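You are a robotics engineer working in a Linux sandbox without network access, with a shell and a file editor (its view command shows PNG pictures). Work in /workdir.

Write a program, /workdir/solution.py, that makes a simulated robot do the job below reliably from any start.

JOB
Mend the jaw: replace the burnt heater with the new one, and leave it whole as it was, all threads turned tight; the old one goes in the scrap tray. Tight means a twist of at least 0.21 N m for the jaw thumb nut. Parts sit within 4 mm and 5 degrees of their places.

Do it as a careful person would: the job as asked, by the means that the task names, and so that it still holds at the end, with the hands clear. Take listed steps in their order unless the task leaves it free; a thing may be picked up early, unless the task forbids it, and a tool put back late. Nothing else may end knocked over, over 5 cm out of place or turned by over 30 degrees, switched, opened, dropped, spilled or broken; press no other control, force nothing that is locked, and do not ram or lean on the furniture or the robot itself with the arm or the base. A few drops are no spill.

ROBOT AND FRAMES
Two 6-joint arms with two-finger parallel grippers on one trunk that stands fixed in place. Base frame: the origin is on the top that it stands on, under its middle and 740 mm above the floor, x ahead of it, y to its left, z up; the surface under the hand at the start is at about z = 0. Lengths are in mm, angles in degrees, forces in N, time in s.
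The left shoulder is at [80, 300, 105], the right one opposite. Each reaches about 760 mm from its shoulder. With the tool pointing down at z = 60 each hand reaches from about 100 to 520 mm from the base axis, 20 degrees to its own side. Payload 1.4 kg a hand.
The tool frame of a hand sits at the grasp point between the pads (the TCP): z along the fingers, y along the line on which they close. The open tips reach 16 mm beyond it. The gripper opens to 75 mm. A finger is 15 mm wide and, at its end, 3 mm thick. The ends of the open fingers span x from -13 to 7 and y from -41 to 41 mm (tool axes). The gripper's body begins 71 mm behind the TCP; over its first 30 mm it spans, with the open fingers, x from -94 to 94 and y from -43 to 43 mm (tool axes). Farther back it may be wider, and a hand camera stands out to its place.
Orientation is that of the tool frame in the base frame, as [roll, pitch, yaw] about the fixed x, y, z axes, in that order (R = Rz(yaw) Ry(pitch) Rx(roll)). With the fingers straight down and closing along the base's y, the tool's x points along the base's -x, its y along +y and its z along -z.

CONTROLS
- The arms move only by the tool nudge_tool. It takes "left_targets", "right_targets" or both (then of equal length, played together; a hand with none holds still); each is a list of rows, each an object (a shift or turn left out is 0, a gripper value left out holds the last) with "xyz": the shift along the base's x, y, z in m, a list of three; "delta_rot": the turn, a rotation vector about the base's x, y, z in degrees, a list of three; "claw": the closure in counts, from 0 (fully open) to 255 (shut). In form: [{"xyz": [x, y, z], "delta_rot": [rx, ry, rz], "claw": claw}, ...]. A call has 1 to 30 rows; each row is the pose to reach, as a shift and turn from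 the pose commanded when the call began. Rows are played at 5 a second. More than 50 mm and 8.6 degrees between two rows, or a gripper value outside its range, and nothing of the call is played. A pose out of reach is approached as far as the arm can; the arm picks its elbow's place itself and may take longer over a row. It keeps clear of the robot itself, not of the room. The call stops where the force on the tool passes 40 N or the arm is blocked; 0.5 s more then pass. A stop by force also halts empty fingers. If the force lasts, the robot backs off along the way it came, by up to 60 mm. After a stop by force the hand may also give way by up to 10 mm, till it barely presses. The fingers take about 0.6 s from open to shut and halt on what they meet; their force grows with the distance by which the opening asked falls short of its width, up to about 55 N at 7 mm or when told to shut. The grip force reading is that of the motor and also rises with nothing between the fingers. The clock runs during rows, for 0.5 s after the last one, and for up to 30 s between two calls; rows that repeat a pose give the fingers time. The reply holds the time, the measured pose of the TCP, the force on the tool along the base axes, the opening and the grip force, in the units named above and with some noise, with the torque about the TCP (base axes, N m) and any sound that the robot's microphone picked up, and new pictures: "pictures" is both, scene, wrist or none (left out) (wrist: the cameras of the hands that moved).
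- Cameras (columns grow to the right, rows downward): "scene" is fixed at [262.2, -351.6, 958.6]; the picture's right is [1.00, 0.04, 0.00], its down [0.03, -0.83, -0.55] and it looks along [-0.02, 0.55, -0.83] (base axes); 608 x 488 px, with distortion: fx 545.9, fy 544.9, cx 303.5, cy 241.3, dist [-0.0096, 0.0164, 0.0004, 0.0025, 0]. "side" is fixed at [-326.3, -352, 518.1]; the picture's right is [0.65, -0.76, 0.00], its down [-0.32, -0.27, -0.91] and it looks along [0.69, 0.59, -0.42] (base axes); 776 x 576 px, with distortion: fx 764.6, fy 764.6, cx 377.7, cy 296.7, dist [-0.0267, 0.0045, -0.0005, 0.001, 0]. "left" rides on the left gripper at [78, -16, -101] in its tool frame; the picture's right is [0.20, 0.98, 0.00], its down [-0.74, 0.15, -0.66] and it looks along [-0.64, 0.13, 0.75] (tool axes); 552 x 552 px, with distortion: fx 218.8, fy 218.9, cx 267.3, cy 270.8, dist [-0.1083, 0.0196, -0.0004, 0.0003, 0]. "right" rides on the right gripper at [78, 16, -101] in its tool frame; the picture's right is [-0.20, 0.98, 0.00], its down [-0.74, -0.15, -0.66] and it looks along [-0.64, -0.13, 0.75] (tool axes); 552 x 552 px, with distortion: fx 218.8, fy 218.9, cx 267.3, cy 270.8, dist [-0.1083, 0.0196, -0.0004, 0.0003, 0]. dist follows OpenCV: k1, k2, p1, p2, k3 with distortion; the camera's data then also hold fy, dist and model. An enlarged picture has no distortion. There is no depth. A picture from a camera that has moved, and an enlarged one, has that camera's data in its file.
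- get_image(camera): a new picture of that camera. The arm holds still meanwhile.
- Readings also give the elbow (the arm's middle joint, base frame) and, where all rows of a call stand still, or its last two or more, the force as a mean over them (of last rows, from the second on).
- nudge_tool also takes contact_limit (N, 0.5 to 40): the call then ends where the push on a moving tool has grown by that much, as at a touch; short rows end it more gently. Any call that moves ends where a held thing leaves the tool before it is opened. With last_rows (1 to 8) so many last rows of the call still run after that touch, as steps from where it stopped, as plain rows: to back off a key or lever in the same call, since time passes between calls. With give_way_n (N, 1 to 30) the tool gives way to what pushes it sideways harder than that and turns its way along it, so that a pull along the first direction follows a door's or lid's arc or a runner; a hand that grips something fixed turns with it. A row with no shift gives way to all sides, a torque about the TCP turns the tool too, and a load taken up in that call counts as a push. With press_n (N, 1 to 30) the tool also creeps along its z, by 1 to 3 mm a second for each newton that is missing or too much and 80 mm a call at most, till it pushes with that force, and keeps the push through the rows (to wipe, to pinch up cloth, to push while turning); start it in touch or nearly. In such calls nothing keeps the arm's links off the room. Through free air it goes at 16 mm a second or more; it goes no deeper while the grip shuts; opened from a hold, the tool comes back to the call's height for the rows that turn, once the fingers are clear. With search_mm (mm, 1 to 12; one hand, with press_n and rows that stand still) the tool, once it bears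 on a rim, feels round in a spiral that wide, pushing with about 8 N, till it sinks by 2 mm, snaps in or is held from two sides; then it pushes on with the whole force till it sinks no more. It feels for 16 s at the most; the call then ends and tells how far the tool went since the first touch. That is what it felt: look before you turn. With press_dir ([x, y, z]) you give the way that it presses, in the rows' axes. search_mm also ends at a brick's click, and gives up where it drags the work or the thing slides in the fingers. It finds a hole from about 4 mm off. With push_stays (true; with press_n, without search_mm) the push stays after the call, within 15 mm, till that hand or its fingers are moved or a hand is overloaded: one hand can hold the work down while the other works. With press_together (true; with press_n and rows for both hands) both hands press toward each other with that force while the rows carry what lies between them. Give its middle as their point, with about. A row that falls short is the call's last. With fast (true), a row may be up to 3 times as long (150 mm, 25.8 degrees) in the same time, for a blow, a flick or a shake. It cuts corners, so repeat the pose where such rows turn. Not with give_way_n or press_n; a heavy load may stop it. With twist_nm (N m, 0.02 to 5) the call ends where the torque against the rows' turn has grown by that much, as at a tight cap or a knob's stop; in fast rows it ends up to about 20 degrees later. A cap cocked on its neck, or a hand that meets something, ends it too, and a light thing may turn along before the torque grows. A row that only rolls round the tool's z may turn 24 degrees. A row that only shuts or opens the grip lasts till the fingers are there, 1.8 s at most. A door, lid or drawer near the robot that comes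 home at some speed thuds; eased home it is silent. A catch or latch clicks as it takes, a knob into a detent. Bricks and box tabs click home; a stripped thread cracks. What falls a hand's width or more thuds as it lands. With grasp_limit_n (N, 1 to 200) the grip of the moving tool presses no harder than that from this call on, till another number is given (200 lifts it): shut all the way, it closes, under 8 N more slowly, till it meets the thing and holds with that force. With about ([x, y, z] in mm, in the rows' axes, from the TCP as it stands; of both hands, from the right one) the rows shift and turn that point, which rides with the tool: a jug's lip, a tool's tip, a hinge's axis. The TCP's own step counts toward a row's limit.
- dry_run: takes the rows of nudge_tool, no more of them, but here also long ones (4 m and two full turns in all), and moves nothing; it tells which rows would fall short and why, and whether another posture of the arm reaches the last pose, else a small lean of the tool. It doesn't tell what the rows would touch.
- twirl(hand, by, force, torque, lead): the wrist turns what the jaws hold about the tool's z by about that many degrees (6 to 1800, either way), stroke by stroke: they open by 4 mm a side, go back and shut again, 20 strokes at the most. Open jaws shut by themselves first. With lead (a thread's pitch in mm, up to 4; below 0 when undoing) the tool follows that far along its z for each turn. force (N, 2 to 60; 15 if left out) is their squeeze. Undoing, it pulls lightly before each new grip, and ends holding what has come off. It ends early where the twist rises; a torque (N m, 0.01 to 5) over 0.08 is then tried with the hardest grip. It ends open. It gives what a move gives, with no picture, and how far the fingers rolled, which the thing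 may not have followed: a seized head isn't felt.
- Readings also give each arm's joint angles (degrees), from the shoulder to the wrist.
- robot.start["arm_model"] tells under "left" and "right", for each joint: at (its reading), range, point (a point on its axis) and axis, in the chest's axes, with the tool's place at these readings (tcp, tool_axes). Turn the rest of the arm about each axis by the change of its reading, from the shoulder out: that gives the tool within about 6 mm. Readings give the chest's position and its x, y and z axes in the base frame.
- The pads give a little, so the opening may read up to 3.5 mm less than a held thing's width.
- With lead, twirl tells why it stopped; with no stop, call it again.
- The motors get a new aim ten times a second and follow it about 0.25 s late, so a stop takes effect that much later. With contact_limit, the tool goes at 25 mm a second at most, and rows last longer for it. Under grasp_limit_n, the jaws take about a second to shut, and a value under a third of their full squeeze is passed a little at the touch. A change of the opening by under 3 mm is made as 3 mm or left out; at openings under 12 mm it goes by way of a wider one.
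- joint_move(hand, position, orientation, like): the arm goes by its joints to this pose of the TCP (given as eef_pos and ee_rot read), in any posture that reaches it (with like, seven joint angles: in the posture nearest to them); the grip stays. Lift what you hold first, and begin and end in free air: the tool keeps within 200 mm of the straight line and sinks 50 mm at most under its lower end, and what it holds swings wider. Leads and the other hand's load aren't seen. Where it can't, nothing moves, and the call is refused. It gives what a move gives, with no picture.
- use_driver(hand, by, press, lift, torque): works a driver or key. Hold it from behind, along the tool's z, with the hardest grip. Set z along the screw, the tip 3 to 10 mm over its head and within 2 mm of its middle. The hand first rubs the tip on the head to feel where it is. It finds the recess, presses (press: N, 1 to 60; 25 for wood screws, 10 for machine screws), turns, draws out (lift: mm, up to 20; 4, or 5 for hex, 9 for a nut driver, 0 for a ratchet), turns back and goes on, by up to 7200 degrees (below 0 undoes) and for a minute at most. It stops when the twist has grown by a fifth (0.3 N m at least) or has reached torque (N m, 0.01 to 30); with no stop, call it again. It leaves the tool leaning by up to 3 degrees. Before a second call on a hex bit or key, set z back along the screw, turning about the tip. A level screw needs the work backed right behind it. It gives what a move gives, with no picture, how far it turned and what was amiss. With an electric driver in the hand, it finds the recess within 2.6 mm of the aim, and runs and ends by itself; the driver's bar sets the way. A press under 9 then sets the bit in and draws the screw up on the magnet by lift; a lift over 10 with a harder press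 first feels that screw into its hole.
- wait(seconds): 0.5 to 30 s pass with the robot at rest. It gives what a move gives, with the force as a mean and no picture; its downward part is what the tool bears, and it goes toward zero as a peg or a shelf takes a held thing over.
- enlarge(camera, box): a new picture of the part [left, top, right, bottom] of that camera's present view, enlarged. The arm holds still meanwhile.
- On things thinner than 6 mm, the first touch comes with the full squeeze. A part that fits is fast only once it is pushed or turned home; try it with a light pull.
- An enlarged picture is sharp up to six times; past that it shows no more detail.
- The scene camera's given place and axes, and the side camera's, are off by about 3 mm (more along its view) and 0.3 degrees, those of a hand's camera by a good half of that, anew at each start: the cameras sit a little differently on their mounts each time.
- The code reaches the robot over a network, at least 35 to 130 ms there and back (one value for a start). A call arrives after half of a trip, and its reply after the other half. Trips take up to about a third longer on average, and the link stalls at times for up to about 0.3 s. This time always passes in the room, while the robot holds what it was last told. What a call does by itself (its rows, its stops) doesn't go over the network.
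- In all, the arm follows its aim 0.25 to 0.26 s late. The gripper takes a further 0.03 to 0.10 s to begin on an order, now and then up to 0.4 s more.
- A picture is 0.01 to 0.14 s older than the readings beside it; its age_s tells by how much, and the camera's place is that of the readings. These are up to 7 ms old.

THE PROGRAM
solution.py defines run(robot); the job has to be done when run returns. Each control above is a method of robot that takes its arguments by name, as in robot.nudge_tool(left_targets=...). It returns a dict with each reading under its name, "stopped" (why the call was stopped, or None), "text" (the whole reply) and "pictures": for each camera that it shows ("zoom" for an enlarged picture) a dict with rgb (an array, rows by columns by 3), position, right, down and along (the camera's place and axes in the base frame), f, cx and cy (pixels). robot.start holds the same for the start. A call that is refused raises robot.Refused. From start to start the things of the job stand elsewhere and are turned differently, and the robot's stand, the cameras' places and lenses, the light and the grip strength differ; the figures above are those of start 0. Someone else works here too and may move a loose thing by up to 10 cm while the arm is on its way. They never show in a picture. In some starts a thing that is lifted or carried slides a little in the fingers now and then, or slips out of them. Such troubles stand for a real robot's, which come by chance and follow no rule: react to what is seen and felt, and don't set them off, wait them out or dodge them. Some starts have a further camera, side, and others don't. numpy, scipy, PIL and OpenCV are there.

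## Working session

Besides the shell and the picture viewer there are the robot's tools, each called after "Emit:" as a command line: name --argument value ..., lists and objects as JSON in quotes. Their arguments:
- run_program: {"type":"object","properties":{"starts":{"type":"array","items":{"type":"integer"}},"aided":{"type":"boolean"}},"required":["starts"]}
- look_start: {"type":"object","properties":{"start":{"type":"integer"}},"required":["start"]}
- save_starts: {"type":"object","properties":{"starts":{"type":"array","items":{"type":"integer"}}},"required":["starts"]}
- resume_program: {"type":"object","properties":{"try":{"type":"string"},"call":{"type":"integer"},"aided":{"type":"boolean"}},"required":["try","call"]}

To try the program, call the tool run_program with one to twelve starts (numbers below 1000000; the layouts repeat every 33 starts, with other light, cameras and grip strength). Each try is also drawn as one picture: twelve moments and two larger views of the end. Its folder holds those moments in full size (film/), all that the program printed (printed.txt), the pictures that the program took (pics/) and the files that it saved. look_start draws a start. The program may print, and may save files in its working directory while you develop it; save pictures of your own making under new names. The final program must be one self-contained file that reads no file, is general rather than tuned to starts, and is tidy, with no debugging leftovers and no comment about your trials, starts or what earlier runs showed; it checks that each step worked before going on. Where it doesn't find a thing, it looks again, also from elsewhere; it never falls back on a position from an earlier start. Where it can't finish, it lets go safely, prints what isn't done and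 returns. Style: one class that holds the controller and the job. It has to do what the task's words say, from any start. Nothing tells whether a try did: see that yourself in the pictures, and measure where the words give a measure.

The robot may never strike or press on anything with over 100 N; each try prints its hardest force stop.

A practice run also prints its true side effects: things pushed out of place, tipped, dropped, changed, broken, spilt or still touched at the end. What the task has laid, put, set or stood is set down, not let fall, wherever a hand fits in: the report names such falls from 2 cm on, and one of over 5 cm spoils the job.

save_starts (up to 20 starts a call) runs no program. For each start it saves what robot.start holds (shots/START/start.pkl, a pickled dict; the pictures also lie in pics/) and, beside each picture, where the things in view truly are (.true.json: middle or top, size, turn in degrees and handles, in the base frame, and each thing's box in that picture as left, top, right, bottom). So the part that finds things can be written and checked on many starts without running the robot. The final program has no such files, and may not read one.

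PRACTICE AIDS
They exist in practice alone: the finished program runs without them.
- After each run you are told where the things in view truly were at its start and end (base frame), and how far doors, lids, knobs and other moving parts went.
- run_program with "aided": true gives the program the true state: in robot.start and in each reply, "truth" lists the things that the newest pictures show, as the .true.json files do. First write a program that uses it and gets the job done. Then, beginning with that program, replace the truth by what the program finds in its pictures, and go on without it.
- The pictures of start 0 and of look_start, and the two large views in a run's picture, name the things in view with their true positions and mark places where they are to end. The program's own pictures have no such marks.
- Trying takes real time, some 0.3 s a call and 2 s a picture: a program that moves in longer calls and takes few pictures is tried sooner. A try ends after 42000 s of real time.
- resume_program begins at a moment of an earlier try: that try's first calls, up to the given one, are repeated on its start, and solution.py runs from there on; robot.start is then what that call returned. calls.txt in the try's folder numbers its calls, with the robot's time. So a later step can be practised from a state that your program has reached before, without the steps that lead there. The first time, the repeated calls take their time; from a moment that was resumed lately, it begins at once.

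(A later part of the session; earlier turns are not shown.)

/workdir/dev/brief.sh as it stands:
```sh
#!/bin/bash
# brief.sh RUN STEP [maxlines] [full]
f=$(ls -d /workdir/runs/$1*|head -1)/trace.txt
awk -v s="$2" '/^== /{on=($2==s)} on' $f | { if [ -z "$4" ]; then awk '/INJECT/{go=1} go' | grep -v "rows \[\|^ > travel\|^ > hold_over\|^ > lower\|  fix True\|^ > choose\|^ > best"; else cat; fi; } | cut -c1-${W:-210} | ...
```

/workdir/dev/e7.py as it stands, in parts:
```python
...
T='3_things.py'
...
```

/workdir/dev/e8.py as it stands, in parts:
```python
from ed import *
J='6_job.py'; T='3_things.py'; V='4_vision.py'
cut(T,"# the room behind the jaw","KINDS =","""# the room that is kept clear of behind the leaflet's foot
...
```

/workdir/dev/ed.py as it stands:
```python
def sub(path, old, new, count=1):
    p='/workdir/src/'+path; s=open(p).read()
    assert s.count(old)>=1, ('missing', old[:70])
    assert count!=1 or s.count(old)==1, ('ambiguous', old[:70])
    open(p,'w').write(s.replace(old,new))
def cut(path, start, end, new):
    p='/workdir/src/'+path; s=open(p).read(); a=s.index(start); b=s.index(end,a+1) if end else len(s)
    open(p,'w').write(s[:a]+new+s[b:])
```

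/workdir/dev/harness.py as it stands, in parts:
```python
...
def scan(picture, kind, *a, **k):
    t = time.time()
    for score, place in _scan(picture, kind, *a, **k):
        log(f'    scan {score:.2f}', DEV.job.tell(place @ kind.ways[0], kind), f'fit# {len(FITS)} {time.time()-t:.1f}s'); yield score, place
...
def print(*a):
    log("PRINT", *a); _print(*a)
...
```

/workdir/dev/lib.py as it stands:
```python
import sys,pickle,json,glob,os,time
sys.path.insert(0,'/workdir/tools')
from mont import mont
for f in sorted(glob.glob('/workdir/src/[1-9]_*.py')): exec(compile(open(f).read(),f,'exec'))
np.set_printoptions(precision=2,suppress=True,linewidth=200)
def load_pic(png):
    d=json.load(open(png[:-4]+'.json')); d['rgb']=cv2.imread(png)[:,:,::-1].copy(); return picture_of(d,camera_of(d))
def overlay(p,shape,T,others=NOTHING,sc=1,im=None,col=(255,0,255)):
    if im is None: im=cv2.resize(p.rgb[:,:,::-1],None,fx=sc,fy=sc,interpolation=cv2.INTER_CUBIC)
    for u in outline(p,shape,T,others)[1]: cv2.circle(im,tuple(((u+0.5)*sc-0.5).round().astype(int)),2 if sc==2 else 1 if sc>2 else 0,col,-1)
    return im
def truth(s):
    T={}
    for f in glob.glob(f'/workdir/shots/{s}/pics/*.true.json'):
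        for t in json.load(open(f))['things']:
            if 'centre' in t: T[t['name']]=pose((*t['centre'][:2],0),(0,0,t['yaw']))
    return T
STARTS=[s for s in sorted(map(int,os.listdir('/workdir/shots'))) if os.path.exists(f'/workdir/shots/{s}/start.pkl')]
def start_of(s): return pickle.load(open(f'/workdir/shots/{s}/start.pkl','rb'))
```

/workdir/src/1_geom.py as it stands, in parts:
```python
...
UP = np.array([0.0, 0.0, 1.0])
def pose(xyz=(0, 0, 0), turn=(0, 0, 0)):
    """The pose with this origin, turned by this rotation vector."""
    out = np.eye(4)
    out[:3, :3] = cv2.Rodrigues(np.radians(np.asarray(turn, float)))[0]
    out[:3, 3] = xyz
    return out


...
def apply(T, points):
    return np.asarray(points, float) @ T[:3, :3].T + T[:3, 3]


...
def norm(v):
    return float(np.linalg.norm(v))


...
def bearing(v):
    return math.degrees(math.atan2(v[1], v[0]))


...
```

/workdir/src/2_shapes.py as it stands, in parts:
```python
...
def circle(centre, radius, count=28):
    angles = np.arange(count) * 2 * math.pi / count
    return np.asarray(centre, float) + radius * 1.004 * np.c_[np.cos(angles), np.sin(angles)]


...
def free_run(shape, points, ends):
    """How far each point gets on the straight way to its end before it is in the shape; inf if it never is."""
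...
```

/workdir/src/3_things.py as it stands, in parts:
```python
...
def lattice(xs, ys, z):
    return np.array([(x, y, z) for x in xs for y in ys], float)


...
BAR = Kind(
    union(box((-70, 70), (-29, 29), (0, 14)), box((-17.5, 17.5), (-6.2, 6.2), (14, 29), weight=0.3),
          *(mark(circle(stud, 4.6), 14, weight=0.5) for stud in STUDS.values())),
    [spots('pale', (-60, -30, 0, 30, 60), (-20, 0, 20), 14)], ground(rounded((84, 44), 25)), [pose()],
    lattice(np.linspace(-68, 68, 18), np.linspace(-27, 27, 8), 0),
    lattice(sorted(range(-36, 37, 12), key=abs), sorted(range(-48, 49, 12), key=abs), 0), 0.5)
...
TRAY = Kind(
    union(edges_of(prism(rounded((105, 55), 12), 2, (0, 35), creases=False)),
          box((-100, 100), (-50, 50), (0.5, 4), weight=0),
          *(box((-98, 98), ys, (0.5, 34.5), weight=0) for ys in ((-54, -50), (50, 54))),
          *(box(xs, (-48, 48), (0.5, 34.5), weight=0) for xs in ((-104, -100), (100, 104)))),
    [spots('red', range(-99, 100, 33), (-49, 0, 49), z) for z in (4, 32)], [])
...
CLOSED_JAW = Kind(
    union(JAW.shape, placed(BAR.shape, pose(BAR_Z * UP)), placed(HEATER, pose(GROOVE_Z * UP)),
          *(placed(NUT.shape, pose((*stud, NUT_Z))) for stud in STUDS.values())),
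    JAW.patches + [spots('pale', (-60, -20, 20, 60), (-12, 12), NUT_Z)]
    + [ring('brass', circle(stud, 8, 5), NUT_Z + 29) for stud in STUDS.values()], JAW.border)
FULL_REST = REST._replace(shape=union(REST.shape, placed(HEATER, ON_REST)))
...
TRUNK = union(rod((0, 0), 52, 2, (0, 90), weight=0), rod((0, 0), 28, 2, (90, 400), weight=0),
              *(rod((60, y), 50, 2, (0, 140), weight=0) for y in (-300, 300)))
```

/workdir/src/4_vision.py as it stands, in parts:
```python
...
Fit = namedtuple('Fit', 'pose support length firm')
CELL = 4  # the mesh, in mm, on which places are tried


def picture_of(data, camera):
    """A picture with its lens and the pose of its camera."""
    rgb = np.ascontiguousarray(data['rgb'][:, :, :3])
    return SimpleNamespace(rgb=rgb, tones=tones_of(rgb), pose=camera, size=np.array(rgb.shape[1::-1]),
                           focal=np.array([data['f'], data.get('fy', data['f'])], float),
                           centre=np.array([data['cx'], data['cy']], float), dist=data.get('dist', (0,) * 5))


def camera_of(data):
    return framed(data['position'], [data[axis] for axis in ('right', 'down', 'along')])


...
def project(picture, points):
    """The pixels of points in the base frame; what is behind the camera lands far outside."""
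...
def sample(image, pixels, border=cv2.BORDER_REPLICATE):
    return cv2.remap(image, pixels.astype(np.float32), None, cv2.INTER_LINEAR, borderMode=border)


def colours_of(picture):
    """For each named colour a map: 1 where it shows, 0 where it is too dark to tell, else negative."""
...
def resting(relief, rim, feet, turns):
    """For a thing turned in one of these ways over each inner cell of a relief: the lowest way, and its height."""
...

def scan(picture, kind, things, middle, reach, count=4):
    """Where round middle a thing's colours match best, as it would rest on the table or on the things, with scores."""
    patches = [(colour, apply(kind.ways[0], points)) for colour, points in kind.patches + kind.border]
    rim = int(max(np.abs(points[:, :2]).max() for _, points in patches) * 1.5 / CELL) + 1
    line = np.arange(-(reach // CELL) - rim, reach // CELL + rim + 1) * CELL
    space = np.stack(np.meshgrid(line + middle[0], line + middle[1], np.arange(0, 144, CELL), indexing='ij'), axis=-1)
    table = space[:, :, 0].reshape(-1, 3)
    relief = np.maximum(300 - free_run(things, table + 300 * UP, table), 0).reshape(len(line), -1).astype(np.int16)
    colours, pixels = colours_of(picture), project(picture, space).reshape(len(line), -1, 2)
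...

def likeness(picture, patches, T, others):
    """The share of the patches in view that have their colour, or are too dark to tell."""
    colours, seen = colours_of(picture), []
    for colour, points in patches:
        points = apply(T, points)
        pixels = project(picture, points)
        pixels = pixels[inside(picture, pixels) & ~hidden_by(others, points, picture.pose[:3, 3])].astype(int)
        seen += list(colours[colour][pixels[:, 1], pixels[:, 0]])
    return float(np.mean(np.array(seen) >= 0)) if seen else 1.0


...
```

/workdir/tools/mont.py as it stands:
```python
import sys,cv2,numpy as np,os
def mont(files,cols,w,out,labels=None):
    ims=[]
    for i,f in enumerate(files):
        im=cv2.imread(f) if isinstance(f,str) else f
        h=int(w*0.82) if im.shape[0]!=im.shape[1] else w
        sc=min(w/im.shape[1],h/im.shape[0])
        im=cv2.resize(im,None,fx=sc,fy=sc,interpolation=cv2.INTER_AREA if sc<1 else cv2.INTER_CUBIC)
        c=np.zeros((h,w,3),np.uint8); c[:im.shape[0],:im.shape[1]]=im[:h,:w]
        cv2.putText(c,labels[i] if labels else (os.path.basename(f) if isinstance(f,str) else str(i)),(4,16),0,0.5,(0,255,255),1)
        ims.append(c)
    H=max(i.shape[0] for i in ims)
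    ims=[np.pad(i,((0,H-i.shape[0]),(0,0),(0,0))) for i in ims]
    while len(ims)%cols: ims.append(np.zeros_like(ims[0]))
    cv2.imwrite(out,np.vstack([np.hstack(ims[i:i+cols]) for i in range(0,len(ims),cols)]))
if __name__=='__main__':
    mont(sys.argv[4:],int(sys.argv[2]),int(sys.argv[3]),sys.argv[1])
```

Emit:
run_program --starts '[24,25,26,27,28,29,30,31,32,33,34,35]'

```text
start 24: the program ran to its end; ended at 847 s after 667 calls; force stops 0; side effects: none; picture: runs/026_start24/film.png
truly, at the start (base frame, mm): new heater middle [520.0, -323.0, 26.0], turned 45.0 degrees; clamp bar middle [357.0, -138.0, 65.0], turned -45.0 degrees; jaw thumb nut middle [311.0, -120.0, 79.0], turned -45.0 degrees; jaw thumb nut middle [403.0, -156.0, 79.0], turned -45.0 degrees; burnt heater middle [375.0, -156.0, 50.0], turned 56.0 degrees; scrap tray top [159.0, 46.0, 4.0], turned -43.0 degrees; leaflet middle [562.0, -1.0, 133.0], turned -33.0 degrees; scrap tray middle [159.0, 46.0, 18.0], turned -43.0 degrees
truly, at the end (base frame, mm): new heater middle [375.0, -156.0, 50.0], turned 45.0 degrees; clamp bar middle [358.0, -138.0, 65.0], turned -45.0 degrees; jaw thumb nut middle [311.0, -120.0, 79.0], turned 77.0 degrees; jaw thumb nut middle [403.0, -156.0, 79.0], turned 88.0 degrees; burnt heater middle [162.0, 48.0, 12.0], turned -129.0 degrees; scrap tray top [159.0, 46.0, 4.0], turned -43.0 degrees; leaflet middle [562.0, -1.0, 133.0], turned -33.0 degrees; scrap tray middle [159.0, 46.0, 18.0], turned -43.0 degrees
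leaflet foot 112.00000000000003
first nut: twist 0.04 N m
first nut: twist 0.46 N m
second nut: twist 0.42 N m
The jaw is mended.
all done
calls 667 pics 172 clock 846.6 real 834

start 25: the program ran to its end; ended at 875 s after 682 calls; force stops 0; side effects: none; picture: runs/026_start25/film.png
truly, at the start (base frame, mm): new heater middle [556.0, -359.0, 26.0], turned 45.0 degrees; clamp bar middle [392.0, -173.0, 65.0], turned -45.0 degrees; jaw thumb nut middle [346.0, -156.0, 79.0], turned -45.0 degrees; jaw thumb nut middle [438.0, -191.0, 79.0], turned -45.0 degrees; burnt heater middle [411.0, -192.0, 50.0], turned 56.0 degrees; scrap tray top [194.0, 11.0, 4.0], turned -43.0 degrees; leaflet middle [473.0, 66.0, 133.0], turned -55.0 degrees; scrap tray middle [194.0, 11.0, 18.0], turned -43.0 degrees
truly, at the end (base frame, mm): new heater middle [410.0, -191.0, 50.0], turned 45.0 degrees; clamp bar middle [393.0, -173.0, 65.0], turned -45.0 degrees; jaw thumb nut middle [346.0, -156.0, 79.0], turned 84.0 degrees; jaw thumb nut middle [438.0, -191.0, 79.0], turned 98.0 degrees; burnt heater middle [195.0, 8.0, 12.0], turned 37.0 degrees; scrap tray top [194.0, 11.0, 4.0], turned -43.0 degrees; leaflet middle [473.0, 66.0, 133.0], turned -55.0 degrees; scrap tray middle [194.0, 11.0, 18.0], turned -43.0 degrees
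leaflet foot 99.99999999999997
first nut: twist 0.04 N m
first nut: twist 0.06 N m
first nut: twist 0.04 N m
first nut: twist 0.41 N m
second nut: twist 0.04 N m
second nut: twist 0.44 N m
The jaw is mended.
all done
calls 682 pics 171 clock 875.1 real 875

start 26: the program ran to its end; ended at 877 s after 683 calls; force stops 0; side effects: none; picture: runs/026_start26/film.png
truly, at the start (base frame, mm): new heater middle [556.0, -359.0, 26.0], turned 45.0 degrees; clamp bar middle [392.0, -173.0, 65.0], turned -45.0 degrees; jaw thumb nut middle [346.0, -156.0, 79.0], turned -45.0 degrees; jaw thumb nut middle [438.0, -191.0, 79.0], turned -45.0 degrees; burnt heater middle [411.0, -192.0, 50.0], turned 56.0 degrees; scrap tray top [194.0, 11.0, 4.0], turned -43.0 degrees; leaflet middle [505.0, 32.0, 133.0], turned -59.0 degrees; scrap tray middle [194.0, 11.0, 18.0], turned -43.0 degrees
truly, at the end (base frame, mm): new heater middle [410.0, -191.0, 50.0], turned 45.0 degrees; clamp bar middle [393.0, -173.0, 65.0], turned -45.0 degrees; jaw thumb nut middle [346.0, -156.0, 79.0], turned 86.0 degrees; jaw thumb nut middle [438.0, -191.0, 79.0], turned 88.0 degrees; burnt heater middle [193.0, 9.0, 12.0], turned 44.0 degrees; scrap tray top [194.0, 11.0, 4.0], turned -43.0 degrees; leaflet middle [505.0, 32.0, 133.0], turned -59.0 degrees; scrap tray middle [194.0, 11.0, 18.0], turned -43.0 degrees
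leaflet foot 79.99999999999994
first nut: twist 0.04 N m
first nut: twist 0.43 N m
second nut: twist 0.03 N m
second nut: twist 0.44 N m
The jaw is mended.
all done
calls 683 pics 166 clock 876.6 real 882

start 27: the program did not end by itself; ended at 1 s after 2 calls; force stops 0; side effects: none; picture: runs/026_start27/film.png
truly, at the start (base frame, mm): new heater middle [520.0, -323.0, 26.0], turned 45.0 degrees; clamp bar middle [357.0, -138.0, 65.0], turned -45.0 degrees; jaw thumb nut middle [311.0, -120.0, 79.0], turned -45.0 degrees; jaw thumb nut middle [403.0, -156.0, 79.0], turned -45.0 degrees; burnt heater middle [375.0, -156.0, 50.0], turned 56.0 degrees; scrap tray top [159.0, 46.0, 4.0], turned -43.0 degrees; leaflet middle [538.0, -13.0, 133.0], turned -30.0 degrees; scrap tray middle [159.0, 46.0, 18.0], turned -43.0 degrees
truly, at the end (base frame, mm): new heater middle [520.0, -323.0, 26.0], turned 45.0 degrees; clamp bar middle [357.0, -138.0, 65.0], turned -45.0 degrees; jaw thumb nut middle [311.0, -120.0, 79.0], turned -45.0 degrees; jaw thumb nut middle [403.0, -156.0, 79.0], turned -45.0 degrees; burnt heater middle [375.0, -156.0, 50.0], turned 56.0 degrees; scrap tray top [159.0, 46.0, 4.0], turned -43.0 degrees; leaflet middle [538.0, -13.0, 133.0], turned -30.0 degrees; scrap tray middle [159.0, 46.0, 18.0], turned -43.0 degrees

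start 28: the program ran to its end; ended at 1055 s after 789 calls; force stops 3, the hardest at 50 N; side effects: jaw scrap was pushed out of place; picture: runs/026_start28/film.png
truly, at the start (base frame, mm): new heater middle [520.0, -323.0, 26.0], turned 45.0 degrees; clamp bar middle [357.0, -138.0, 65.0], turned -45.0 degrees; jaw thumb nut middle [311.0, -120.0, 79.0], turned -45.0 degrees; jaw thumb nut middle [403.0, -156.0, 79.0], turned -45.0 degrees; burnt heater middle [375.0, -156.0, 50.0], turned 56.0 degrees; scrap tray top [159.0, 46.0, 4.0], turned -43.0 degrees; leaflet middle [569.0, -33.0, 133.0], turned -39.0 degrees; scrap tray middle [159.0, 46.0, 18.0], turned -43.0 degrees
truly, at the end (base frame, mm): new heater middle [375.0, -155.0, 50.0], turned 45.0 degrees; clamp bar middle [358.0, -138.0, 65.0], turned -45.0 degrees; jaw thumb nut middle [311.0, -120.0, 79.0], turned 180.0 degrees; jaw thumb nut middle [403.0, -156.0, 79.0], turned 88.0 degrees; burnt heater middle [128.0, -169.0, 12.0], turned -142.0 degrees; scrap tray top [144.0, -160.0, 4.0], turned -44.0 degrees; scrap tray middle [144.0, -160.0, 18.0], turned -44.0 degrees; leaflet middle [569.0, -33.0, 133.0], turned -39.0 degrees
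leaflet foot 111.99999999999997
the burnt heater did not go down
the hand met something
the arm was stopped on its way
the burnt heater did not go down
row 1 steps farther than a row can; nothing moved
row 1 steps farther than a row can; nothing moved
row 1 steps farther than a row can; nothing moved
row 1 steps farther than a row can; nothing moved
the arm was stopped on its way
first nut: twist 0.04 N m
first nut: twist 0.02 N m
first nut: twist 0.43 N m
second nut: twist 0.01 N m
second nut: twist 0.49 N m
The jaw is mended.
all done
calls 785 pics 205 clock 1054.3 real 1117

start 29: the program did not end by itself; ended at 17 s after 19 calls; force stops 0; side effects: none; picture: runs/026_start29/film.png
truly, at the start (base frame, mm): new heater middle [520.0, -323.0, 26.0], turned 45.0 degrees; clamp bar middle [357.0, -138.0, 65.0], turned -45.0 degrees; jaw thumb nut middle [311.0, -120.0, 79.0], turned -45.0 degrees; jaw thumb nut middle [403.0, -156.0, 79.0], turned -45.0 degrees; burnt heater middle [375.0, -156.0, 50.0], turned 56.0 degrees; scrap tray top [159.0, 46.0, 4.0], turned -43.0 degrees; scrap tray middle [159.0, 46.0, 18.0], turned -43.0 degrees; leaflet middle [549.0, 61.0, 133.0], turned -59.0 degrees
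truly, at the end (base frame, mm): new heater middle [520.0, -323.0, 26.0], turned 45.0 degrees; clamp bar middle [357.0, -138.0, 65.0], turned -45.0 degrees; jaw thumb nut middle [311.0, -120.0, 79.0], turned -45.0 degrees; jaw thumb nut middle [403.0, -156.0, 79.0], turned -45.0 degrees; burnt heater middle [375.0, -156.0, 50.0], turned 56.0 degrees; scrap tray top [159.0, 46.0, 4.0], turned -43.0 degrees; leaflet middle [549.0, 61.0, 133.0], turned -59.0 degrees; scrap tray middle [159.0, 46.0, 18.0], turned -43.0 degrees
leaflet foot 143.99999999999997

start 30: the program ran to its end; ended at 1102 s after 851 calls; force stops 0; side effects: none; picture: runs/026_start30/film.png
truly, at the start (base frame, mm): new heater middle [172.0, 45.0, 26.0], turned -45.0 degrees; clamp bar middle [357.0, 209.0, 65.0], turned -135.0 degrees; jaw thumb nut middle [375.0, 255.0, 79.0], turned -135.0 degrees; jaw thumb nut middle [339.0, 163.0, 79.0], turned -135.0 degrees; burnt heater middle [339.0, 190.0, 50.0], turned -34.0 degrees; scrap tray top [541.0, 407.0, 4.0], turned -133.0 degrees; scrap tray middle [541.0, 407.0, 18.0], turned -133.0 degrees; leaflet middle [548.0, 10.0, 133.0], turned -134.0 degrees
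truly, at the end (base frame, mm): new heater middle [138.0, 119.0, 8.0], turned -54.0 degrees; clamp bar middle [240.0, 327.0, 15.0], turned 135.0 degrees; jaw thumb nut middle [357.0, 334.0, 15.0], turned 7.0 degrees; jaw thumb nut middle [230.0, 210.0, 15.0], turned -9.0 degrees; burnt heater middle [537.0, 409.0, 12.0], turned -46.0 degrees; scrap tray top [541.0, 407.0, 4.0], turned -133.0 degrees; leaflet middle [548.0, 10.0, 133.0], turned -134.0 degrees
leaflet foot 176.0
the new heater did not go down
the new heater did not go down
the new heater did not go down
the new heater did not go down
the new heater did not go down
the new heater did not go down
the new heater did not go down
the new heater did not go down
the new heater did not go down
the new heater did not go down
The jaw is not mended: too many mishaps with the new heater.
Not done: lay in (new heater)
Not done: close (bar)
Not done: screw on (first nut)
Not done: screw on (second nut)
all done
calls 851 pics 216 clock 1101.9 real 1143

start 31: the program did not end by itself; ended at 18 s after 22 calls; force stops 0; side effects: none; picture: runs/026_start31/film.png
truly, at the start (base frame, mm): new heater middle [556.0, -429.0, 26.0], turned 45.0 degrees; clamp bar middle [392.0, -244.0, 65.0], turned -45.0 degrees; jaw thumb nut middle [346.0, -226.0, 79.0], turned -45.0 degrees; jaw thumb nut middle [438.0, -262.0, 79.0], turned -45.0 degrees; burnt heater middle [411.0, -262.0, 50.0], turned 56.0 degrees; scrap tray top [194.0, -60.0, 4.0], turned -43.0 degrees; leaflet middle [529.0, -85.0, 133.0], turned -55.0 degrees; scrap tray middle [194.0, -60.0, 18.0], turned -43.0 degrees
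truly, at the end (base frame, mm): new heater middle [556.0, -429.0, 26.0], turned 45.0 degrees; clamp bar middle [392.0, -244.0, 65.0], turned -45.0 degrees; jaw thumb nut middle [346.0, -226.0, 79.0], turned -45.0 degrees; jaw thumb nut middle [438.0, -262.0, 79.0], turned -45.0 degrees; burnt heater middle [411.0, -262.0, 50.0], turned 56.0 degrees; scrap tray top [194.0, -60.0, 4.0], turned -43.0 degrees; leaflet middle [529.0, -85.0, 133.0], turned -55.0 degrees; scrap tray middle [194.0, -60.0, 18.0], turned -43.0 degrees
leaflet foot 92.00000000000001

start 32: the program ran to its end; ended at 1459 s after 1121 calls; force stops 0; side effects: none; picture: runs/026_start32/film.png
truly, at the start (base frame, mm): new heater middle [172.0, 45.0, 26.0], turned -45.0 degrees; clamp bar middle [357.0, 209.0, 65.0], turned -135.0 degrees; jaw thumb nut middle [375.0, 255.0, 79.0], turned -135.0 degrees; jaw thumb nut middle [339.0, 163.0, 79.0], turned -135.0 degrees; burnt heater middle [339.0, 190.0, 50.0], turned -34.0 degrees; scrap tray top [541.0, 407.0, 4.0], turned -133.0 degrees; scrap tray middle [541.0, 407.0, 18.0], turned -133.0 degrees; leaflet middle [538.0, 42.0, 133.0], turned -118.0 degrees
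truly, at the end (base frame, mm): new heater middle [339.0, 191.0, 50.0], turned -45.0 degrees; clamp bar middle [357.0, 209.0, 65.0], turned -135.0 degrees; jaw thumb nut middle [375.0, 255.0, 79.0], turned 93.0 degrees; jaw thumb nut middle [339.0, 163.0, 79.0], turned 6.0 degrees; burnt heater middle [546.0, 406.0, 12.0], turned 140.0 degrees; scrap tray top [543.0, 408.0, 4.0], turned -133.0 degrees; leaflet middle [538.0, 42.0, 133.0], turned -118.0 degrees; scrap tray middle [543.0, 408.0, 18.0], turned -133.0 degrees
leaflet foot 115.99999999999997
the new heater did not go down
the new heater did not go down
the new heater did not go down
the new heater did not go down
the new heater did not go down
the new heater did not go down
the new heater did not go down
the new heater did not go down
first nut: twist 0.04 N m
first nut: twist 0.41 N m
the second nut is not where it was
second nut: twist 0.03 N m
second nut: twist 0.01 N m
second nut: twist 0.42 N m
The jaw is mended.
all done
calls 1121 pics 274 clock 1459.2 real 1463

start 33: the program ran to its end; ended at 1021 s after 773 calls; force stops 0; side effects: none; picture: runs/026_start33/film.png
truly, at the start (base frame, mm): new heater middle [172.0, 45.0, 26.0], turned -45.0 degrees; clamp bar middle [357.0, 209.0, 65.0], turned -135.0 degrees; jaw thumb nut middle [375.0, 255.0, 79.0], turned -135.0 degrees; jaw thumb nut middle [339.0, 163.0, 79.0], turned -135.0 degrees; burnt heater middle [339.0, 190.0, 50.0], turned -34.0 degrees; scrap tray top [541.0, 407.0, 4.0], turned -133.0 degrees; scrap tray middle [541.0, 407.0, 18.0], turned -133.0 degrees; leaflet middle [502.0, -30.0, 133.0], turned -119.0 degrees
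truly, at the end (base frame, mm): new heater middle [339.0, 191.0, 50.0], turned -45.0 degrees; clamp bar middle [357.0, 209.0, 65.0], turned -135.0 degrees; jaw thumb nut middle [375.0, 255.0, 79.0], turned -9.0 degrees; jaw thumb nut middle [339.0, 163.0, 79.0], turned -21.0 degrees; burnt heater middle [543.0, 405.0, 12.0], turned 138.0 degrees; scrap tray top [541.0, 407.0, 4.0], turned -133.0 degrees; scrap tray middle [541.0, 407.0, 18.0], turned -133.0 degrees; leaflet middle [502.0, -30.0, 133.0], turned -119.0 degrees
leaflet foot 128.00000000000003
the burnt heater cannot be put down in this grasp
the new heater is not where it was
the new heater did not go down
first nut: twist 0.04 N m
first nut: twist 0.47 N m
second nut: twist 0.04 N m
second nut: twist 0.47 N m
The jaw is mended.
all done
calls 773 pics 198 clock 1021.3 real 1022

start 34: the program ran to its end; ended at 1112 s after 862 calls; force stops 0; side effects: none; picture: runs/026_start34/film.png
truly, at the start (base frame, mm): new heater middle [520.0, -323.0, 26.0], turned 45.0 degrees; clamp bar middle [357.0, -138.0, 65.0], turned -45.0 degrees; jaw thumb nut middle [311.0, -120.0, 79.0], turned -45.0 degrees; jaw thumb nut middle [403.0, -156.0, 79.0], turned -45.0 degrees; burnt heater middle [375.0, -156.0, 50.0], turned 56.0 degrees; scrap tray top [159.0, 46.0, 4.0], turned -43.0 degrees; leaflet middle [494.0, 4.0, 133.0], turned -46.0 degrees; scrap tray middle [159.0, 46.0, 18.0], turned -43.0 degrees
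truly, at the end (base frame, mm): new heater middle [375.0, -156.0, 50.0], turned 45.0 degrees; clamp bar middle [357.0, -138.0, 65.0], turned -45.0 degrees; jaw thumb nut middle [311.0, -120.0, 79.0], turned 72.0 degrees; jaw thumb nut middle [403.0, -156.0, 79.0], turned -37.0 degrees; burnt heater middle [161.0, 49.0, 12.0], turned -129.0 degrees; scrap tray top [159.0, 46.0, 4.0], turned -43.0 degrees; leaflet middle [494.0, 4.0, 133.0], turned -46.0 degrees; scrap tray middle [159.0, 46.0, 18.0], turned -43.0 degrees
leaflet foot 96.0
the bar is not where it was
the first nut slipped from the fingers
the first nut is not where it was put
the first nut cannot be taken squarely
first nut: twist 0.06 N m
first nut: twist 0.04 N m
first nut: twist 0.07 N m
first nut: twist 0.43 N m
second nut: twist 0.03 N m
second nut: twist 0.51 N m
The jaw is mended.
all done
calls 862 pics 211 clock 1112.3 real 1095

start 35: the program did not end by itself; ended at 20 s after 20 calls; force stops 0; side effects: none; picture: runs/026_start35/film.png
truly, at the start (base frame, mm): new heater middle [520.0, -323.0, 26.0], turned 45.0 degrees; clamp bar middle [357.0, -138.0, 65.0], turned -45.0 degrees; jaw thumb nut middle [311.0, -120.0, 79.0], turned -45.0 degrees; jaw thumb nut middle [403.0, -156.0, 79.0], turned -45.0 degrees; burnt heater middle [375.0, -156.0, 50.0], turned 56.0 degrees; scrap tray top [159.0, 46.0, 4.0], turned -43.0 degrees; leaflet middle [534.0, -19.0, 133.0], turned -54.0 degrees; scrap tray middle [159.0, 46.0, 18.0], turned -43.0 degrees
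truly, at the end (base frame, mm): new heater middle [520.0, -323.0, 26.0], turned 45.0 degrees; clamp bar middle [357.0, -138.0, 65.0], turned -45.0 degrees; jaw thumb nut middle [311.0, -120.0, 79.0], turned -45.0 degrees; jaw thumb nut middle [403.0, -156.0, 79.0], turned -45.0 degrees; burnt heater middle [375.0, -156.0, 50.0], turned 56.0 degrees; scrap tray top [159.0, 46.0, 4.0], turned -43.0 degrees; leaflet middle [534.0, -19.0, 133.0], turned -54.0 degrees; scrap tray middle [159.0, 46.0, 18.0], turned -43.0 degrees
leaflet foot 103.99999999999997
```

```bash
cd /workdir; for s in 27 29 31 35; do echo "== $s"; ls runs/026_start$s; cat runs/026_start$s/calls.txt | cut -c1-150 | tail -4; cat runs/026_start$s/printed.txt; done; free -m; nproc; cat /sys/fs/cgroup/memory.max /sys/fs/cgroup/memory.peak /sys/fs/cgroup/memory.events 2>/dev/null
```

```text
== 27
calls.txt
film
film.png
pics
printed.txt
solution.py
1 1.1 s wait
2 1.3 s get_image
== 29
calls.txt
film
film.png
pics
printed.txt
solution.py
16 14.5 s enlarge
17 15.5 s get_image
18 16.7 s enlarge
19 17.4 s get_image
leaflet foot 143.99999999999997
== 31
calls.txt
film
film.png
pics
printed.txt
solution.py
19 17.2 s enlarge
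20 17.3 s enlarge
21 17.5 s enlarge
22 17.6 s get_image
leaflet foot 92.00000000000001
== 35
calls.txt
film
film.png
pics
printed.txt
solution.py
17 16.8 s enlarge
18 17.7 s enlarge
19 18.7 s enlarge
20 20.0 s get_image
leaflet foot 103.99999999999997
               total        used        free      shared  buff/cache   available
Mem:            3984         314        3732          13         123        3669
Swap:              0           0           0
2
```

```bash
cd /workdir/dev && cat > t_mem.py <<'EOF'
from lib import *
import tracemalloc,resource
st=start_of(27); d=st['pictures']['scene']; p=picture_of(d,camera_of(d))
print('rss0',resource.getrusage(0).ru_maxrss/1e3)
for kind in (CLOSED_JAW,FULL_REST,TRAY):
    tracemalloc.start(); t=time.time()
    out=list(scan(p,kind,TRUNK,(300,0),520)); print(round(time.time()-t,1),'s peak MB',tracemalloc.get_traced_memory()[1]/1e6,resource.getrusage(0).ru_maxrss/1e3); tracemalloc.stop()
EOF
python t_mem.py
```

```text
rss0 103.132
1.6 s peak MB 596.962819 690.676
1.0 s peak MB 537.359485 690.676
1.0 s peak MB 563.456005 719.432
```

```bash
cd /workdir && cat > dev/e10.py <<'EOF'
from ed import *
V='4_vision.py'
cut(V,"def scan(","def likeness(",'''def colours_above(picture, table, names):
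    """For each named colour, how it shows at each of the LEVELS over a mesh of points on the table."""
    colours = colours_of(picture)
    layers = [project(picture, table + z * UP).astype(np.float32) for z in LEVELS]
    return {name: np.dstack([sample(cv2.blur(colours[name], (3, 3)), pixels, cv2.BORDER_CONSTANT) for pixels in layers])
            for name in names}


def scan(picture, kind, things, middle, reach, count=4):
    """Where round middle a thing's colours match best, as it would rest on the table or on the things, with scores."""
    patches = [(colour, apply(kind.ways[0], points)) for colour, points in kind.patches + kind.border]
    rim = int(max(np.abs(points[:, :2]).max() for _, points in patches) * 1.5 / CELL) + 1
    line = np.arange(-(reach // CELL) - rim, reach // CELL + rim + 1) * CELL
    table, side = lattice(line + middle[0], line + middle[1], 0), len(line)
    relief = np.maximum(300 - free_run(things, table + 300 * UP, table), 0).reshape(side, side).astype(np.int16)
    table = table.reshape(side, side, 3)
    shown = colours_above(picture, table, {colour for colour, _ in patches})
    if 'table' in shown:  # next to other things, any colour but the thing's own will do for its border
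        crowded = cv2.dilate(np.uint8((relief > 0) & (relief < 70)), np.ones((15, 15))) > 0
        shown['table'][crowded] = np.maximum(shown['table'][crowded], -shown[patches[0][0]][crowded])
    cells = np.mgrid[rim:side - rim, rim:side - rim]
    best, poses = np.full(cells[0].shape, -9.0), np.zeros((*cells[0].shape, 4, 4))
    for yaw in range(0, 360, 6):
        turns = np.array([pose(turn=yaw * UP) @ pose(turn=tilt) for tilt in kind.tilts])
        tilt, height = resting(relief, rim, kind.feet, turns)
        start = (cells[0] * side + cells[1]) * len(LEVELS) + np.minimum(height + CELL // 2, 76) // CELL
        score = np.linalg.norm(kind.tilts, axis=1)[tilt] / -300 - 2 * (height > 76)
        for colour, points in patches:
            offsets = np.round(np.einsum('tij,pj->pti', turns[:, :3, :3], points) / CELL).astype(int)
            for offset in offsets @ (side * len(LEVELS), len(LEVELS), 1):
                score += shown[colour].take(start + offset[tilt]) / (len(points) * len(patches))
        better = score > best
        best[better], poses[better] = score[better], turns[tilt[better]]
        poses[better, 2, 3] = height[better]
    for _ in range(count):
        i, j = np.unravel_index(best.argmax(), best.shape)
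        yield best[i, j], pose(table[i + rim, j + rim]) @ poses[i, j]
        cv2.circle(best, (int(j), int(i)), max(rim // 4, 5), -9, -1)


''')
sub(V,"CELL = 4  # the mesh, in mm, on which places are tried\n","CELL = 4  # the mesh, in mm, on which places are tried\nLEVELS = range(0, 144, CELL)\n")
sub('3_things.py',"    return np.array([(x, y, z) for x in xs for y in ys], float)","    return np.stack(np.meshgrid(xs, ys, float(z), indexing='ij'), axis=-1).reshape(-1, 3)")
EOF
cd dev && cat > t_mem2.py <<'EOF'
from lib import *
for s in (27,30):
  st=start_of(s); d=st['pictures']['scene']; p=picture_of(d,camera_of(d))
  for kind in (CLOSED_JAW,FULL_REST,TRAY,BAR):
    print([(round(float(a),2),T[:3,3].round().tolist(),round(bearing(T[:,0]))) for a,T in scan(p,kind,TRUNK,(300,0),520 if kind is not BAR else 320,2)])
EOF
python t_mem2.py; python e10.py; echo; python t_mem2.py; python t_mem.py
```

```text
[(0.68, [364.0, -132.0, 0.0], -48), (0.22, [372.0, -188.0, 0.0], 18)]
[(0.87, [520.0, -308.0, 0.0], -60), (0.64, [544.0, -332.0, 0.0], -54)]
[(0.94, [168.0, 52.0, 0.0], 138), (0.78, [140.0, 76.0, 0.0], -42)]
[(0.65, [308.0, -132.0, 0.0], 126), (0.6, [368.0, -148.0, 0.0], 54)]
[(0.61, [352.0, 204.0, 0.0], -132), (0.24, [372.0, 156.0, 0.0], 156)]
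[(0.65, [184.0, 56.0, 0.0], -132), (0.48, [172.0, 16.0, 0.0], -18)]
[(0.25, [528.0, 380.0, 0.0], -132), (0.25, [564.0, 352.0, 0.0], -168)]
[(0.75, [392.0, -100.0, 0.0], -54), (0.71, [352.0, -320.0, 0.0], 96)]

[(0.68, [364.0, -132.0, 0.0], -48), (0.22, [372.0, -188.0, 0.0], 18)]
[(0.87, [520.0, -308.0, 0.0], -60), (0.64, [544.0, -332.0, 0.0], -54)]
[(0.94, [168.0, 52.0, 0.0], 138), (0.78, [140.0, 76.0, 0.0], 138)]
[(0.65, [308.0, -132.0, 0.0], 126), (0.6, [368.0, -148.0, 0.0], 54)]
[(0.61, [352.0, 204.0, 0.0], -132), (0.24, [372.0, 156.0, 0.0], 156)]
[(0.65, [184.0, 56.0, 0.0], -132), (0.48, [172.0, 16.0, 0.0], -18)]
[(0.25, [528.0, 380.0, 0.0], 48), (0.25, [564.0, 352.0, 0.0], 12)]
[(0.75, [392.0, -100.0, 0.0], -54), (0.71, [352.0, -320.0, 0.0], 96)]
rss0 103.684
1.5 s peak MB 131.656038 232.72
1.0 s peak MB 103.479033 232.72
1.0 s peak MB 75.512705 232.72
```

```bash
cd /workdir && W=250 dev/brief.sh 026_start30 5 400 full | awk '/ > insert/{n++} n==1' | head -42; echo; W=250 dev/brief.sh 026_start24 5 400 full | awk '/ > insert/{n++} n==1' | tail -24
```

```text
 > insert 12
 > travel
    way z [57 57 57 57 57 54 54 74 74 74 74 74 74 74 74 76 78 78 82 82 82]
    30 rows [122.57 106.46  23.84   0.26   0.35   0.27]   -> #360 t456.0 J[63.76 -3.97 74.4 ] z[-0.53  0.19] yaw -179.3 F[-1.7, -0.2, -1.4] Tz -0.01 w11.6 g47.2
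    11 rows [42.54 37.18  7.27  0.    0.44 -0.65]   -> #361 t458.8 J[ 6.89  0.86 81.71] z[-0.69  0.21] yaw -180.0 F[-1.4, 0.6, -1.5] Tz 0.02 w11.6 g46.8
 > hold_over 24 3
  fix True [fit 115 sup 0.75 len 602 d [-0.28  0.02 -0.31 -0.41  0.23  0.11]] change [ 0.08 -0.5   0.15  0.32 -0.19 -0.1 ]
  measure new heater True [fit 116 sup 0.62 len 220 d [ 2.02  2.16 -0.07 -0.16  0.15  0.16]] like 1.00 shows 0.88 J [ 1.26  1.19 73.44  0.12  0.54  0.02] in hand [-5.7   0.04  8.52]
    1 rows [-3.09 -1.39 -0.1  -0.3   0.47 -0.02]   -> #366 t462.4 J[10.29 -0.39 80.97] z[-0.55 -0.36] yaw -180.3 F[0.8, -0.4, -1.2] Tz -0.03 w11.6 g46.7
  fix True [fit 117 sup 0.74 len 598 d [-0.38 -1.13  0.47 -0.07  0.03 -0.16]] change [ 0.09  1.23 -0.69  0.01  0.13  0.15]
  measure new heater True [fit 118 sup 0.60 len 229 d [-1.48 -1.04  0.04  0.05 -0.05  0.09]] like 1.00 shows 0.89 J [ 5.37 -1.59 71.85 -0.47  0.02  0.07] in hand [-3.92  0.34  8.57]
 > hold_over 12 1.2
    1 rows [  1.65  -0.46 -10.56  -0.35  -0.31  -0.06]   -> #371 t465.9 J[ 8.56  0.57 71.59] z[-0.48  0.34] yaw -180.4 F[1.6, 0.1, -0.3] Tz 0.02 w11.6 g47.1
    1 rows [-0.15  0.24 -1.76  0.14  0.19  0.15]   -> #372 t466.6 J[ 9.19  0.24 70.1 ] z[-0.38  0.04] yaw -180.4 F[-1.0, -0.2, -1.4] Tz -0.01 w11.6 g47.0
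  fix True [fit 119 sup 0.77 len 569 d [ 0.25  0.18 -0.19 -0.   -0.06  0.12]] change [-0.18 -0.16  0.18 -0.04  0.06 -0.12]
  measure new heater True [fit 120 sup 0.59 len 223 d [ 1.42  1.01 -0.12 -0.17  0.17  0.01]] like 0.91 shows 0.88 J [ 3.73  0.21 61.61 -0.08 -0.38 -0.25] in hand [-5.65  0.07  8.6 ]
 > lower 4
    9 rows [ -0.77  -0.43 -16.36   0.2   -0.33   0.25]  {'contact_limit': 6} -> #377 t471.0 J[ 9.55  0.25 64.59] z[-0.11  0.12] yaw -180.5 F[-1.3, 1.2, -1.6] Tz 0.02 w11.6 g46.8 stopped in row 5 (left hand): the force on the tool changed by as much a
    6 rows [ -0.68  -0.33 -10.76   0.42  -0.4    0.25]  {'contact_limit': 10} -> #378 t472.3 J[ 9.77  0.45 64.48] z[-0.31  0.32] yaw -180.5 F[-1.5, -0.5, -0.5] Tz 0.0 w11.6 g46.5 stopped in row 4 (left hand): the force on the tool changed by as much 
 < short 6.65
    1 rows [ 0.01  0.02  6.01 -0.   -0.    0.  ]   -> #379 t473.2 J[ 9.92  1.27 68.98] z[-0.31  0.31] yaw -180.3 F[2.2, 0.1, -0.3] Tz -0.03 w11.6 g47.0
 > hold_over 12 1.2
    1 rows [-1.09  0.65  0.87  0.41 -0.12  0.06]   -> #380 t473.9 J[10.07 -0.13 69.37] z[-0.5  -0.19] yaw -180.4 F[0.3, -0.2, -1.8] Tz 0.0 w11.6 g46.7
  fix True [fit 121 sup 0.78 len 573 d [-0.29 -0.59  0.04 -0.01  0.06 -0.14]] change [ 0.34  0.55 -0.05 -0.02 -0.05  0.13]
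  measure new heater True [fit 122 sup 0.60 len 226 d [-0.   -0.01 -0.07 -0.1   0.1  -0.02]] like 0.91 shows 0.88 J [ 3.73 -0.33 60.7  -0.24 -0.29 -0.04] in hand [-5.64  0.05  8.76]
 > lower 4
    8 rows [ -0.43  -0.78 -15.45   0.04  -0.38   0.04]  {'contact_limit': 6} -> #385 t478.4 J[ 9.86 -0.83 64.42] z[-0.63 -0.04] yaw -180.4 F[-1.0, 0.2, -1.2] Tz -0.03 w11.6 g47.1 stopped in row 6 (left hand): the force on the tool changed by as much 
    6 rows [  0.27  -0.88 -10.45   0.04  -0.24   0.14]  {'contact_limit': 10} -> #386 t479.8 J[10.17 -0.87 64.39] z[-1.03  0.44] yaw -180.1 F[0.8, 0.0, 2.1] Tz -0.01 w11.6 g47.2 stopped in row 4 (left hand): the force on the tool changed by as much a
 < short 6.41
    1 rows [-0.    0.03  6.01  0.   -0.   -0.  ]   -> #387 t480.5 J[10.17 -0.6  68.19] z[-1.03  0.54] yaw -180.1 F[1.0, 0.0, -0.9] Tz 0.02 w11.6 g46.7
PRINT the new heater did not go down
 > recover new heater 1
 > park new heater
 > best_of
 < goal J[218. -90.   7.] yaw -0 slant 0
 > set_down 20
 > travel
    way z [93 93 93 74 74 74 74 74 73 72 61 40 50 53 53 53 53 36 36 36]
    30 rows [-129.36  -45.37  -18.17    0.03    0.08   -0.11]   -> #388 t488.4 J[134.23 -60.2   50.46] z[-0.71 -0.28] yaw -180.2 F[-0.3, -0.2, -0.9] Tz -0.02 w11.6 g47.0
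    14 rows [-64.42 -22.81 -14.61  -0.33  -0.55  -0.08]   -> #389 t491.8 J[195.6  -91.    36.37] z[-0.88  0.07] yaw -180.4 F[0.5, -0.1, -0.7] Tz -0.02 w11.6 g46.7
 > hold_over 20 3
  measure new heater False [fit 123 sup 0.30 len 229 d [-0.9  -0.93 -0.04 -0.05  0.05  0.02]] like 0.91 shows 0.88 J [189.83 -91.    27.7   -0.03   0.06  -0.14] in hand [-5.64  0.05  8.76]

 > insert 12
 > travel
    way z [57 58 58 58 58 54 54 74 74 74 74 75 75 75 74 74 77 77 81 81 81]
    30 rows [-105.06  122.25   25.17    0.19    0.43   -0.06]   -> #361 t458.4 J[59.29 -4.81 75.04] z[ 9.72 -0.29] yaw -0.0 F[1.3, 0.7, -2.0] Tz 0.01 w11.6 g55.0
    11 rows [-36.88  43.77   6.63  -0.04  -0.27  -0.01]   -> #362 t461.1 J[ 3.1   0.79 81.53] z[10.19  0.44] yaw 0.2 F[0.7, 0.2, -0.3] Tz -0.01 w11.6 g55.4
 > hold_over 24 3
  fix True [fit 116 sup 0.79 len 681 d [ 0.21  0.04  0.13  0.06 -0.06 -0.03]] change [-0.24  0.05 -0.1  -0.05  0.04  0.04]
  measure new heater True [fit 117 sup 0.58 len 210 d [-0.54  0.68  0.1   0.15  0.15 -0.22]] like 1.00 shows 0.72 J [ 3.78  0.8  73.45  0.35  0.01  0.03] in hand [0.55 0.1  8.01]
 > hold_over 12 1.2
    2 rows [  0.04  -1.02 -12.23  -0.25   0.24  -0.03]   -> #367 t465.1 J[ 3.02 -0.53 71.1 ] z[10.19 -0.09] yaw 0.3 F[0.5, -0.6, -1.3] Tz 0.0 w11.6 g54.9
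    1 rows [ 0.74 -0.12 -1.83  0.08 -0.12 -0.04]   -> #368 t465.8 J[ 3.78 -0.9  67.81] z[10.09 -0.24] yaw -0.0 F[1.5, 0.8, -0.3] Tz 0.02 w11.6 g54.6
    1 rows [ 0.44  0.68  1.47  0.07 -0.26  0.27]   -> #369 t466.6 J[ 3.42  0.87 68.9 ] z[10.2   0.17] yaw 0.1 F[1.7, 1.3, -1.2] Tz -0.02 w11.6 g55.1
  fix True [fit 118 sup 0.77 len 647 d [ 0.28  0.24 -0.11  0.04 -0.04  0.01]] change [-0.42 -0.    0.03 -0.09  0.09 -0.02]
  measure new heater True [fit 119 sup 0.66 len 204 d [ 0.77 -0.78  0.24  0.35  0.35 -0.14]] like 1.00 shows 0.72 J [ 5.11  0.67 61.19  0.03  0.52 -0.27] in hand [-0.58  0.09  7.96]
 > lower 4
    8 rows [ -0.9    0.06 -16.02  -0.39  -0.34   0.27]  {'contact_limit': 6} -> #374 t471.6 J[ 3.47 -0.27 57.88] z[10.59  0.25] yaw 0.2 F[-1.9, -0.7, -1.1] Tz -0.04 w11.6 g54.9 stopped in row 8 (right hand): the force on the tool changed by as much a
 < short 0.86
    7 rows [-6.43  6.43  0.73 -0.01  0.02 -0.  ]  {'contact_limit': 8} -> #375 t473.6 J[-3.36 -0.12 58.2 ] z[11.38  0.16] yaw 0.3 F[2.2, -1.2, 1.1] Tz 0.0 w11.6 g55.3
 > let_go
    1 rows [0. 0. 0. 0. 0. 0.] claw 28  -> #376 t474.5 J[-4.55 -0.91 57.88] z[11.38  0.28] yaw 0.4 F[0.8, -0.3, 0.9] Tz 0.02 w27.6 g0.0
    5 rows [-0.25 -0.16 30.13  0.01 -0.01  0.  ]   -> #377 t476.1 J[-3.8  -0.02 87.45] z[11.39  0.45] yaw 0.4 F[-0.7, -0.9, -1.1] Tz 0.04 w27.6 g0.0
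  fix True [fit 120 sup 0.78 len 663 d [-0.19  0.05 -0.26  0.19  0.09  0.03]] change [ 0.85  0.2   0.7  -0.07 -0.17  0.01]
  measure new heater True [fit 121 sup 0.74 len 274 d [ 0.37 -0.9   0.12  0.17  0.17 -0.07]] like 0.91 shows 0.99 J [ 0.9  -0.37 49.42 -0.    0.24 -0.07] 
```

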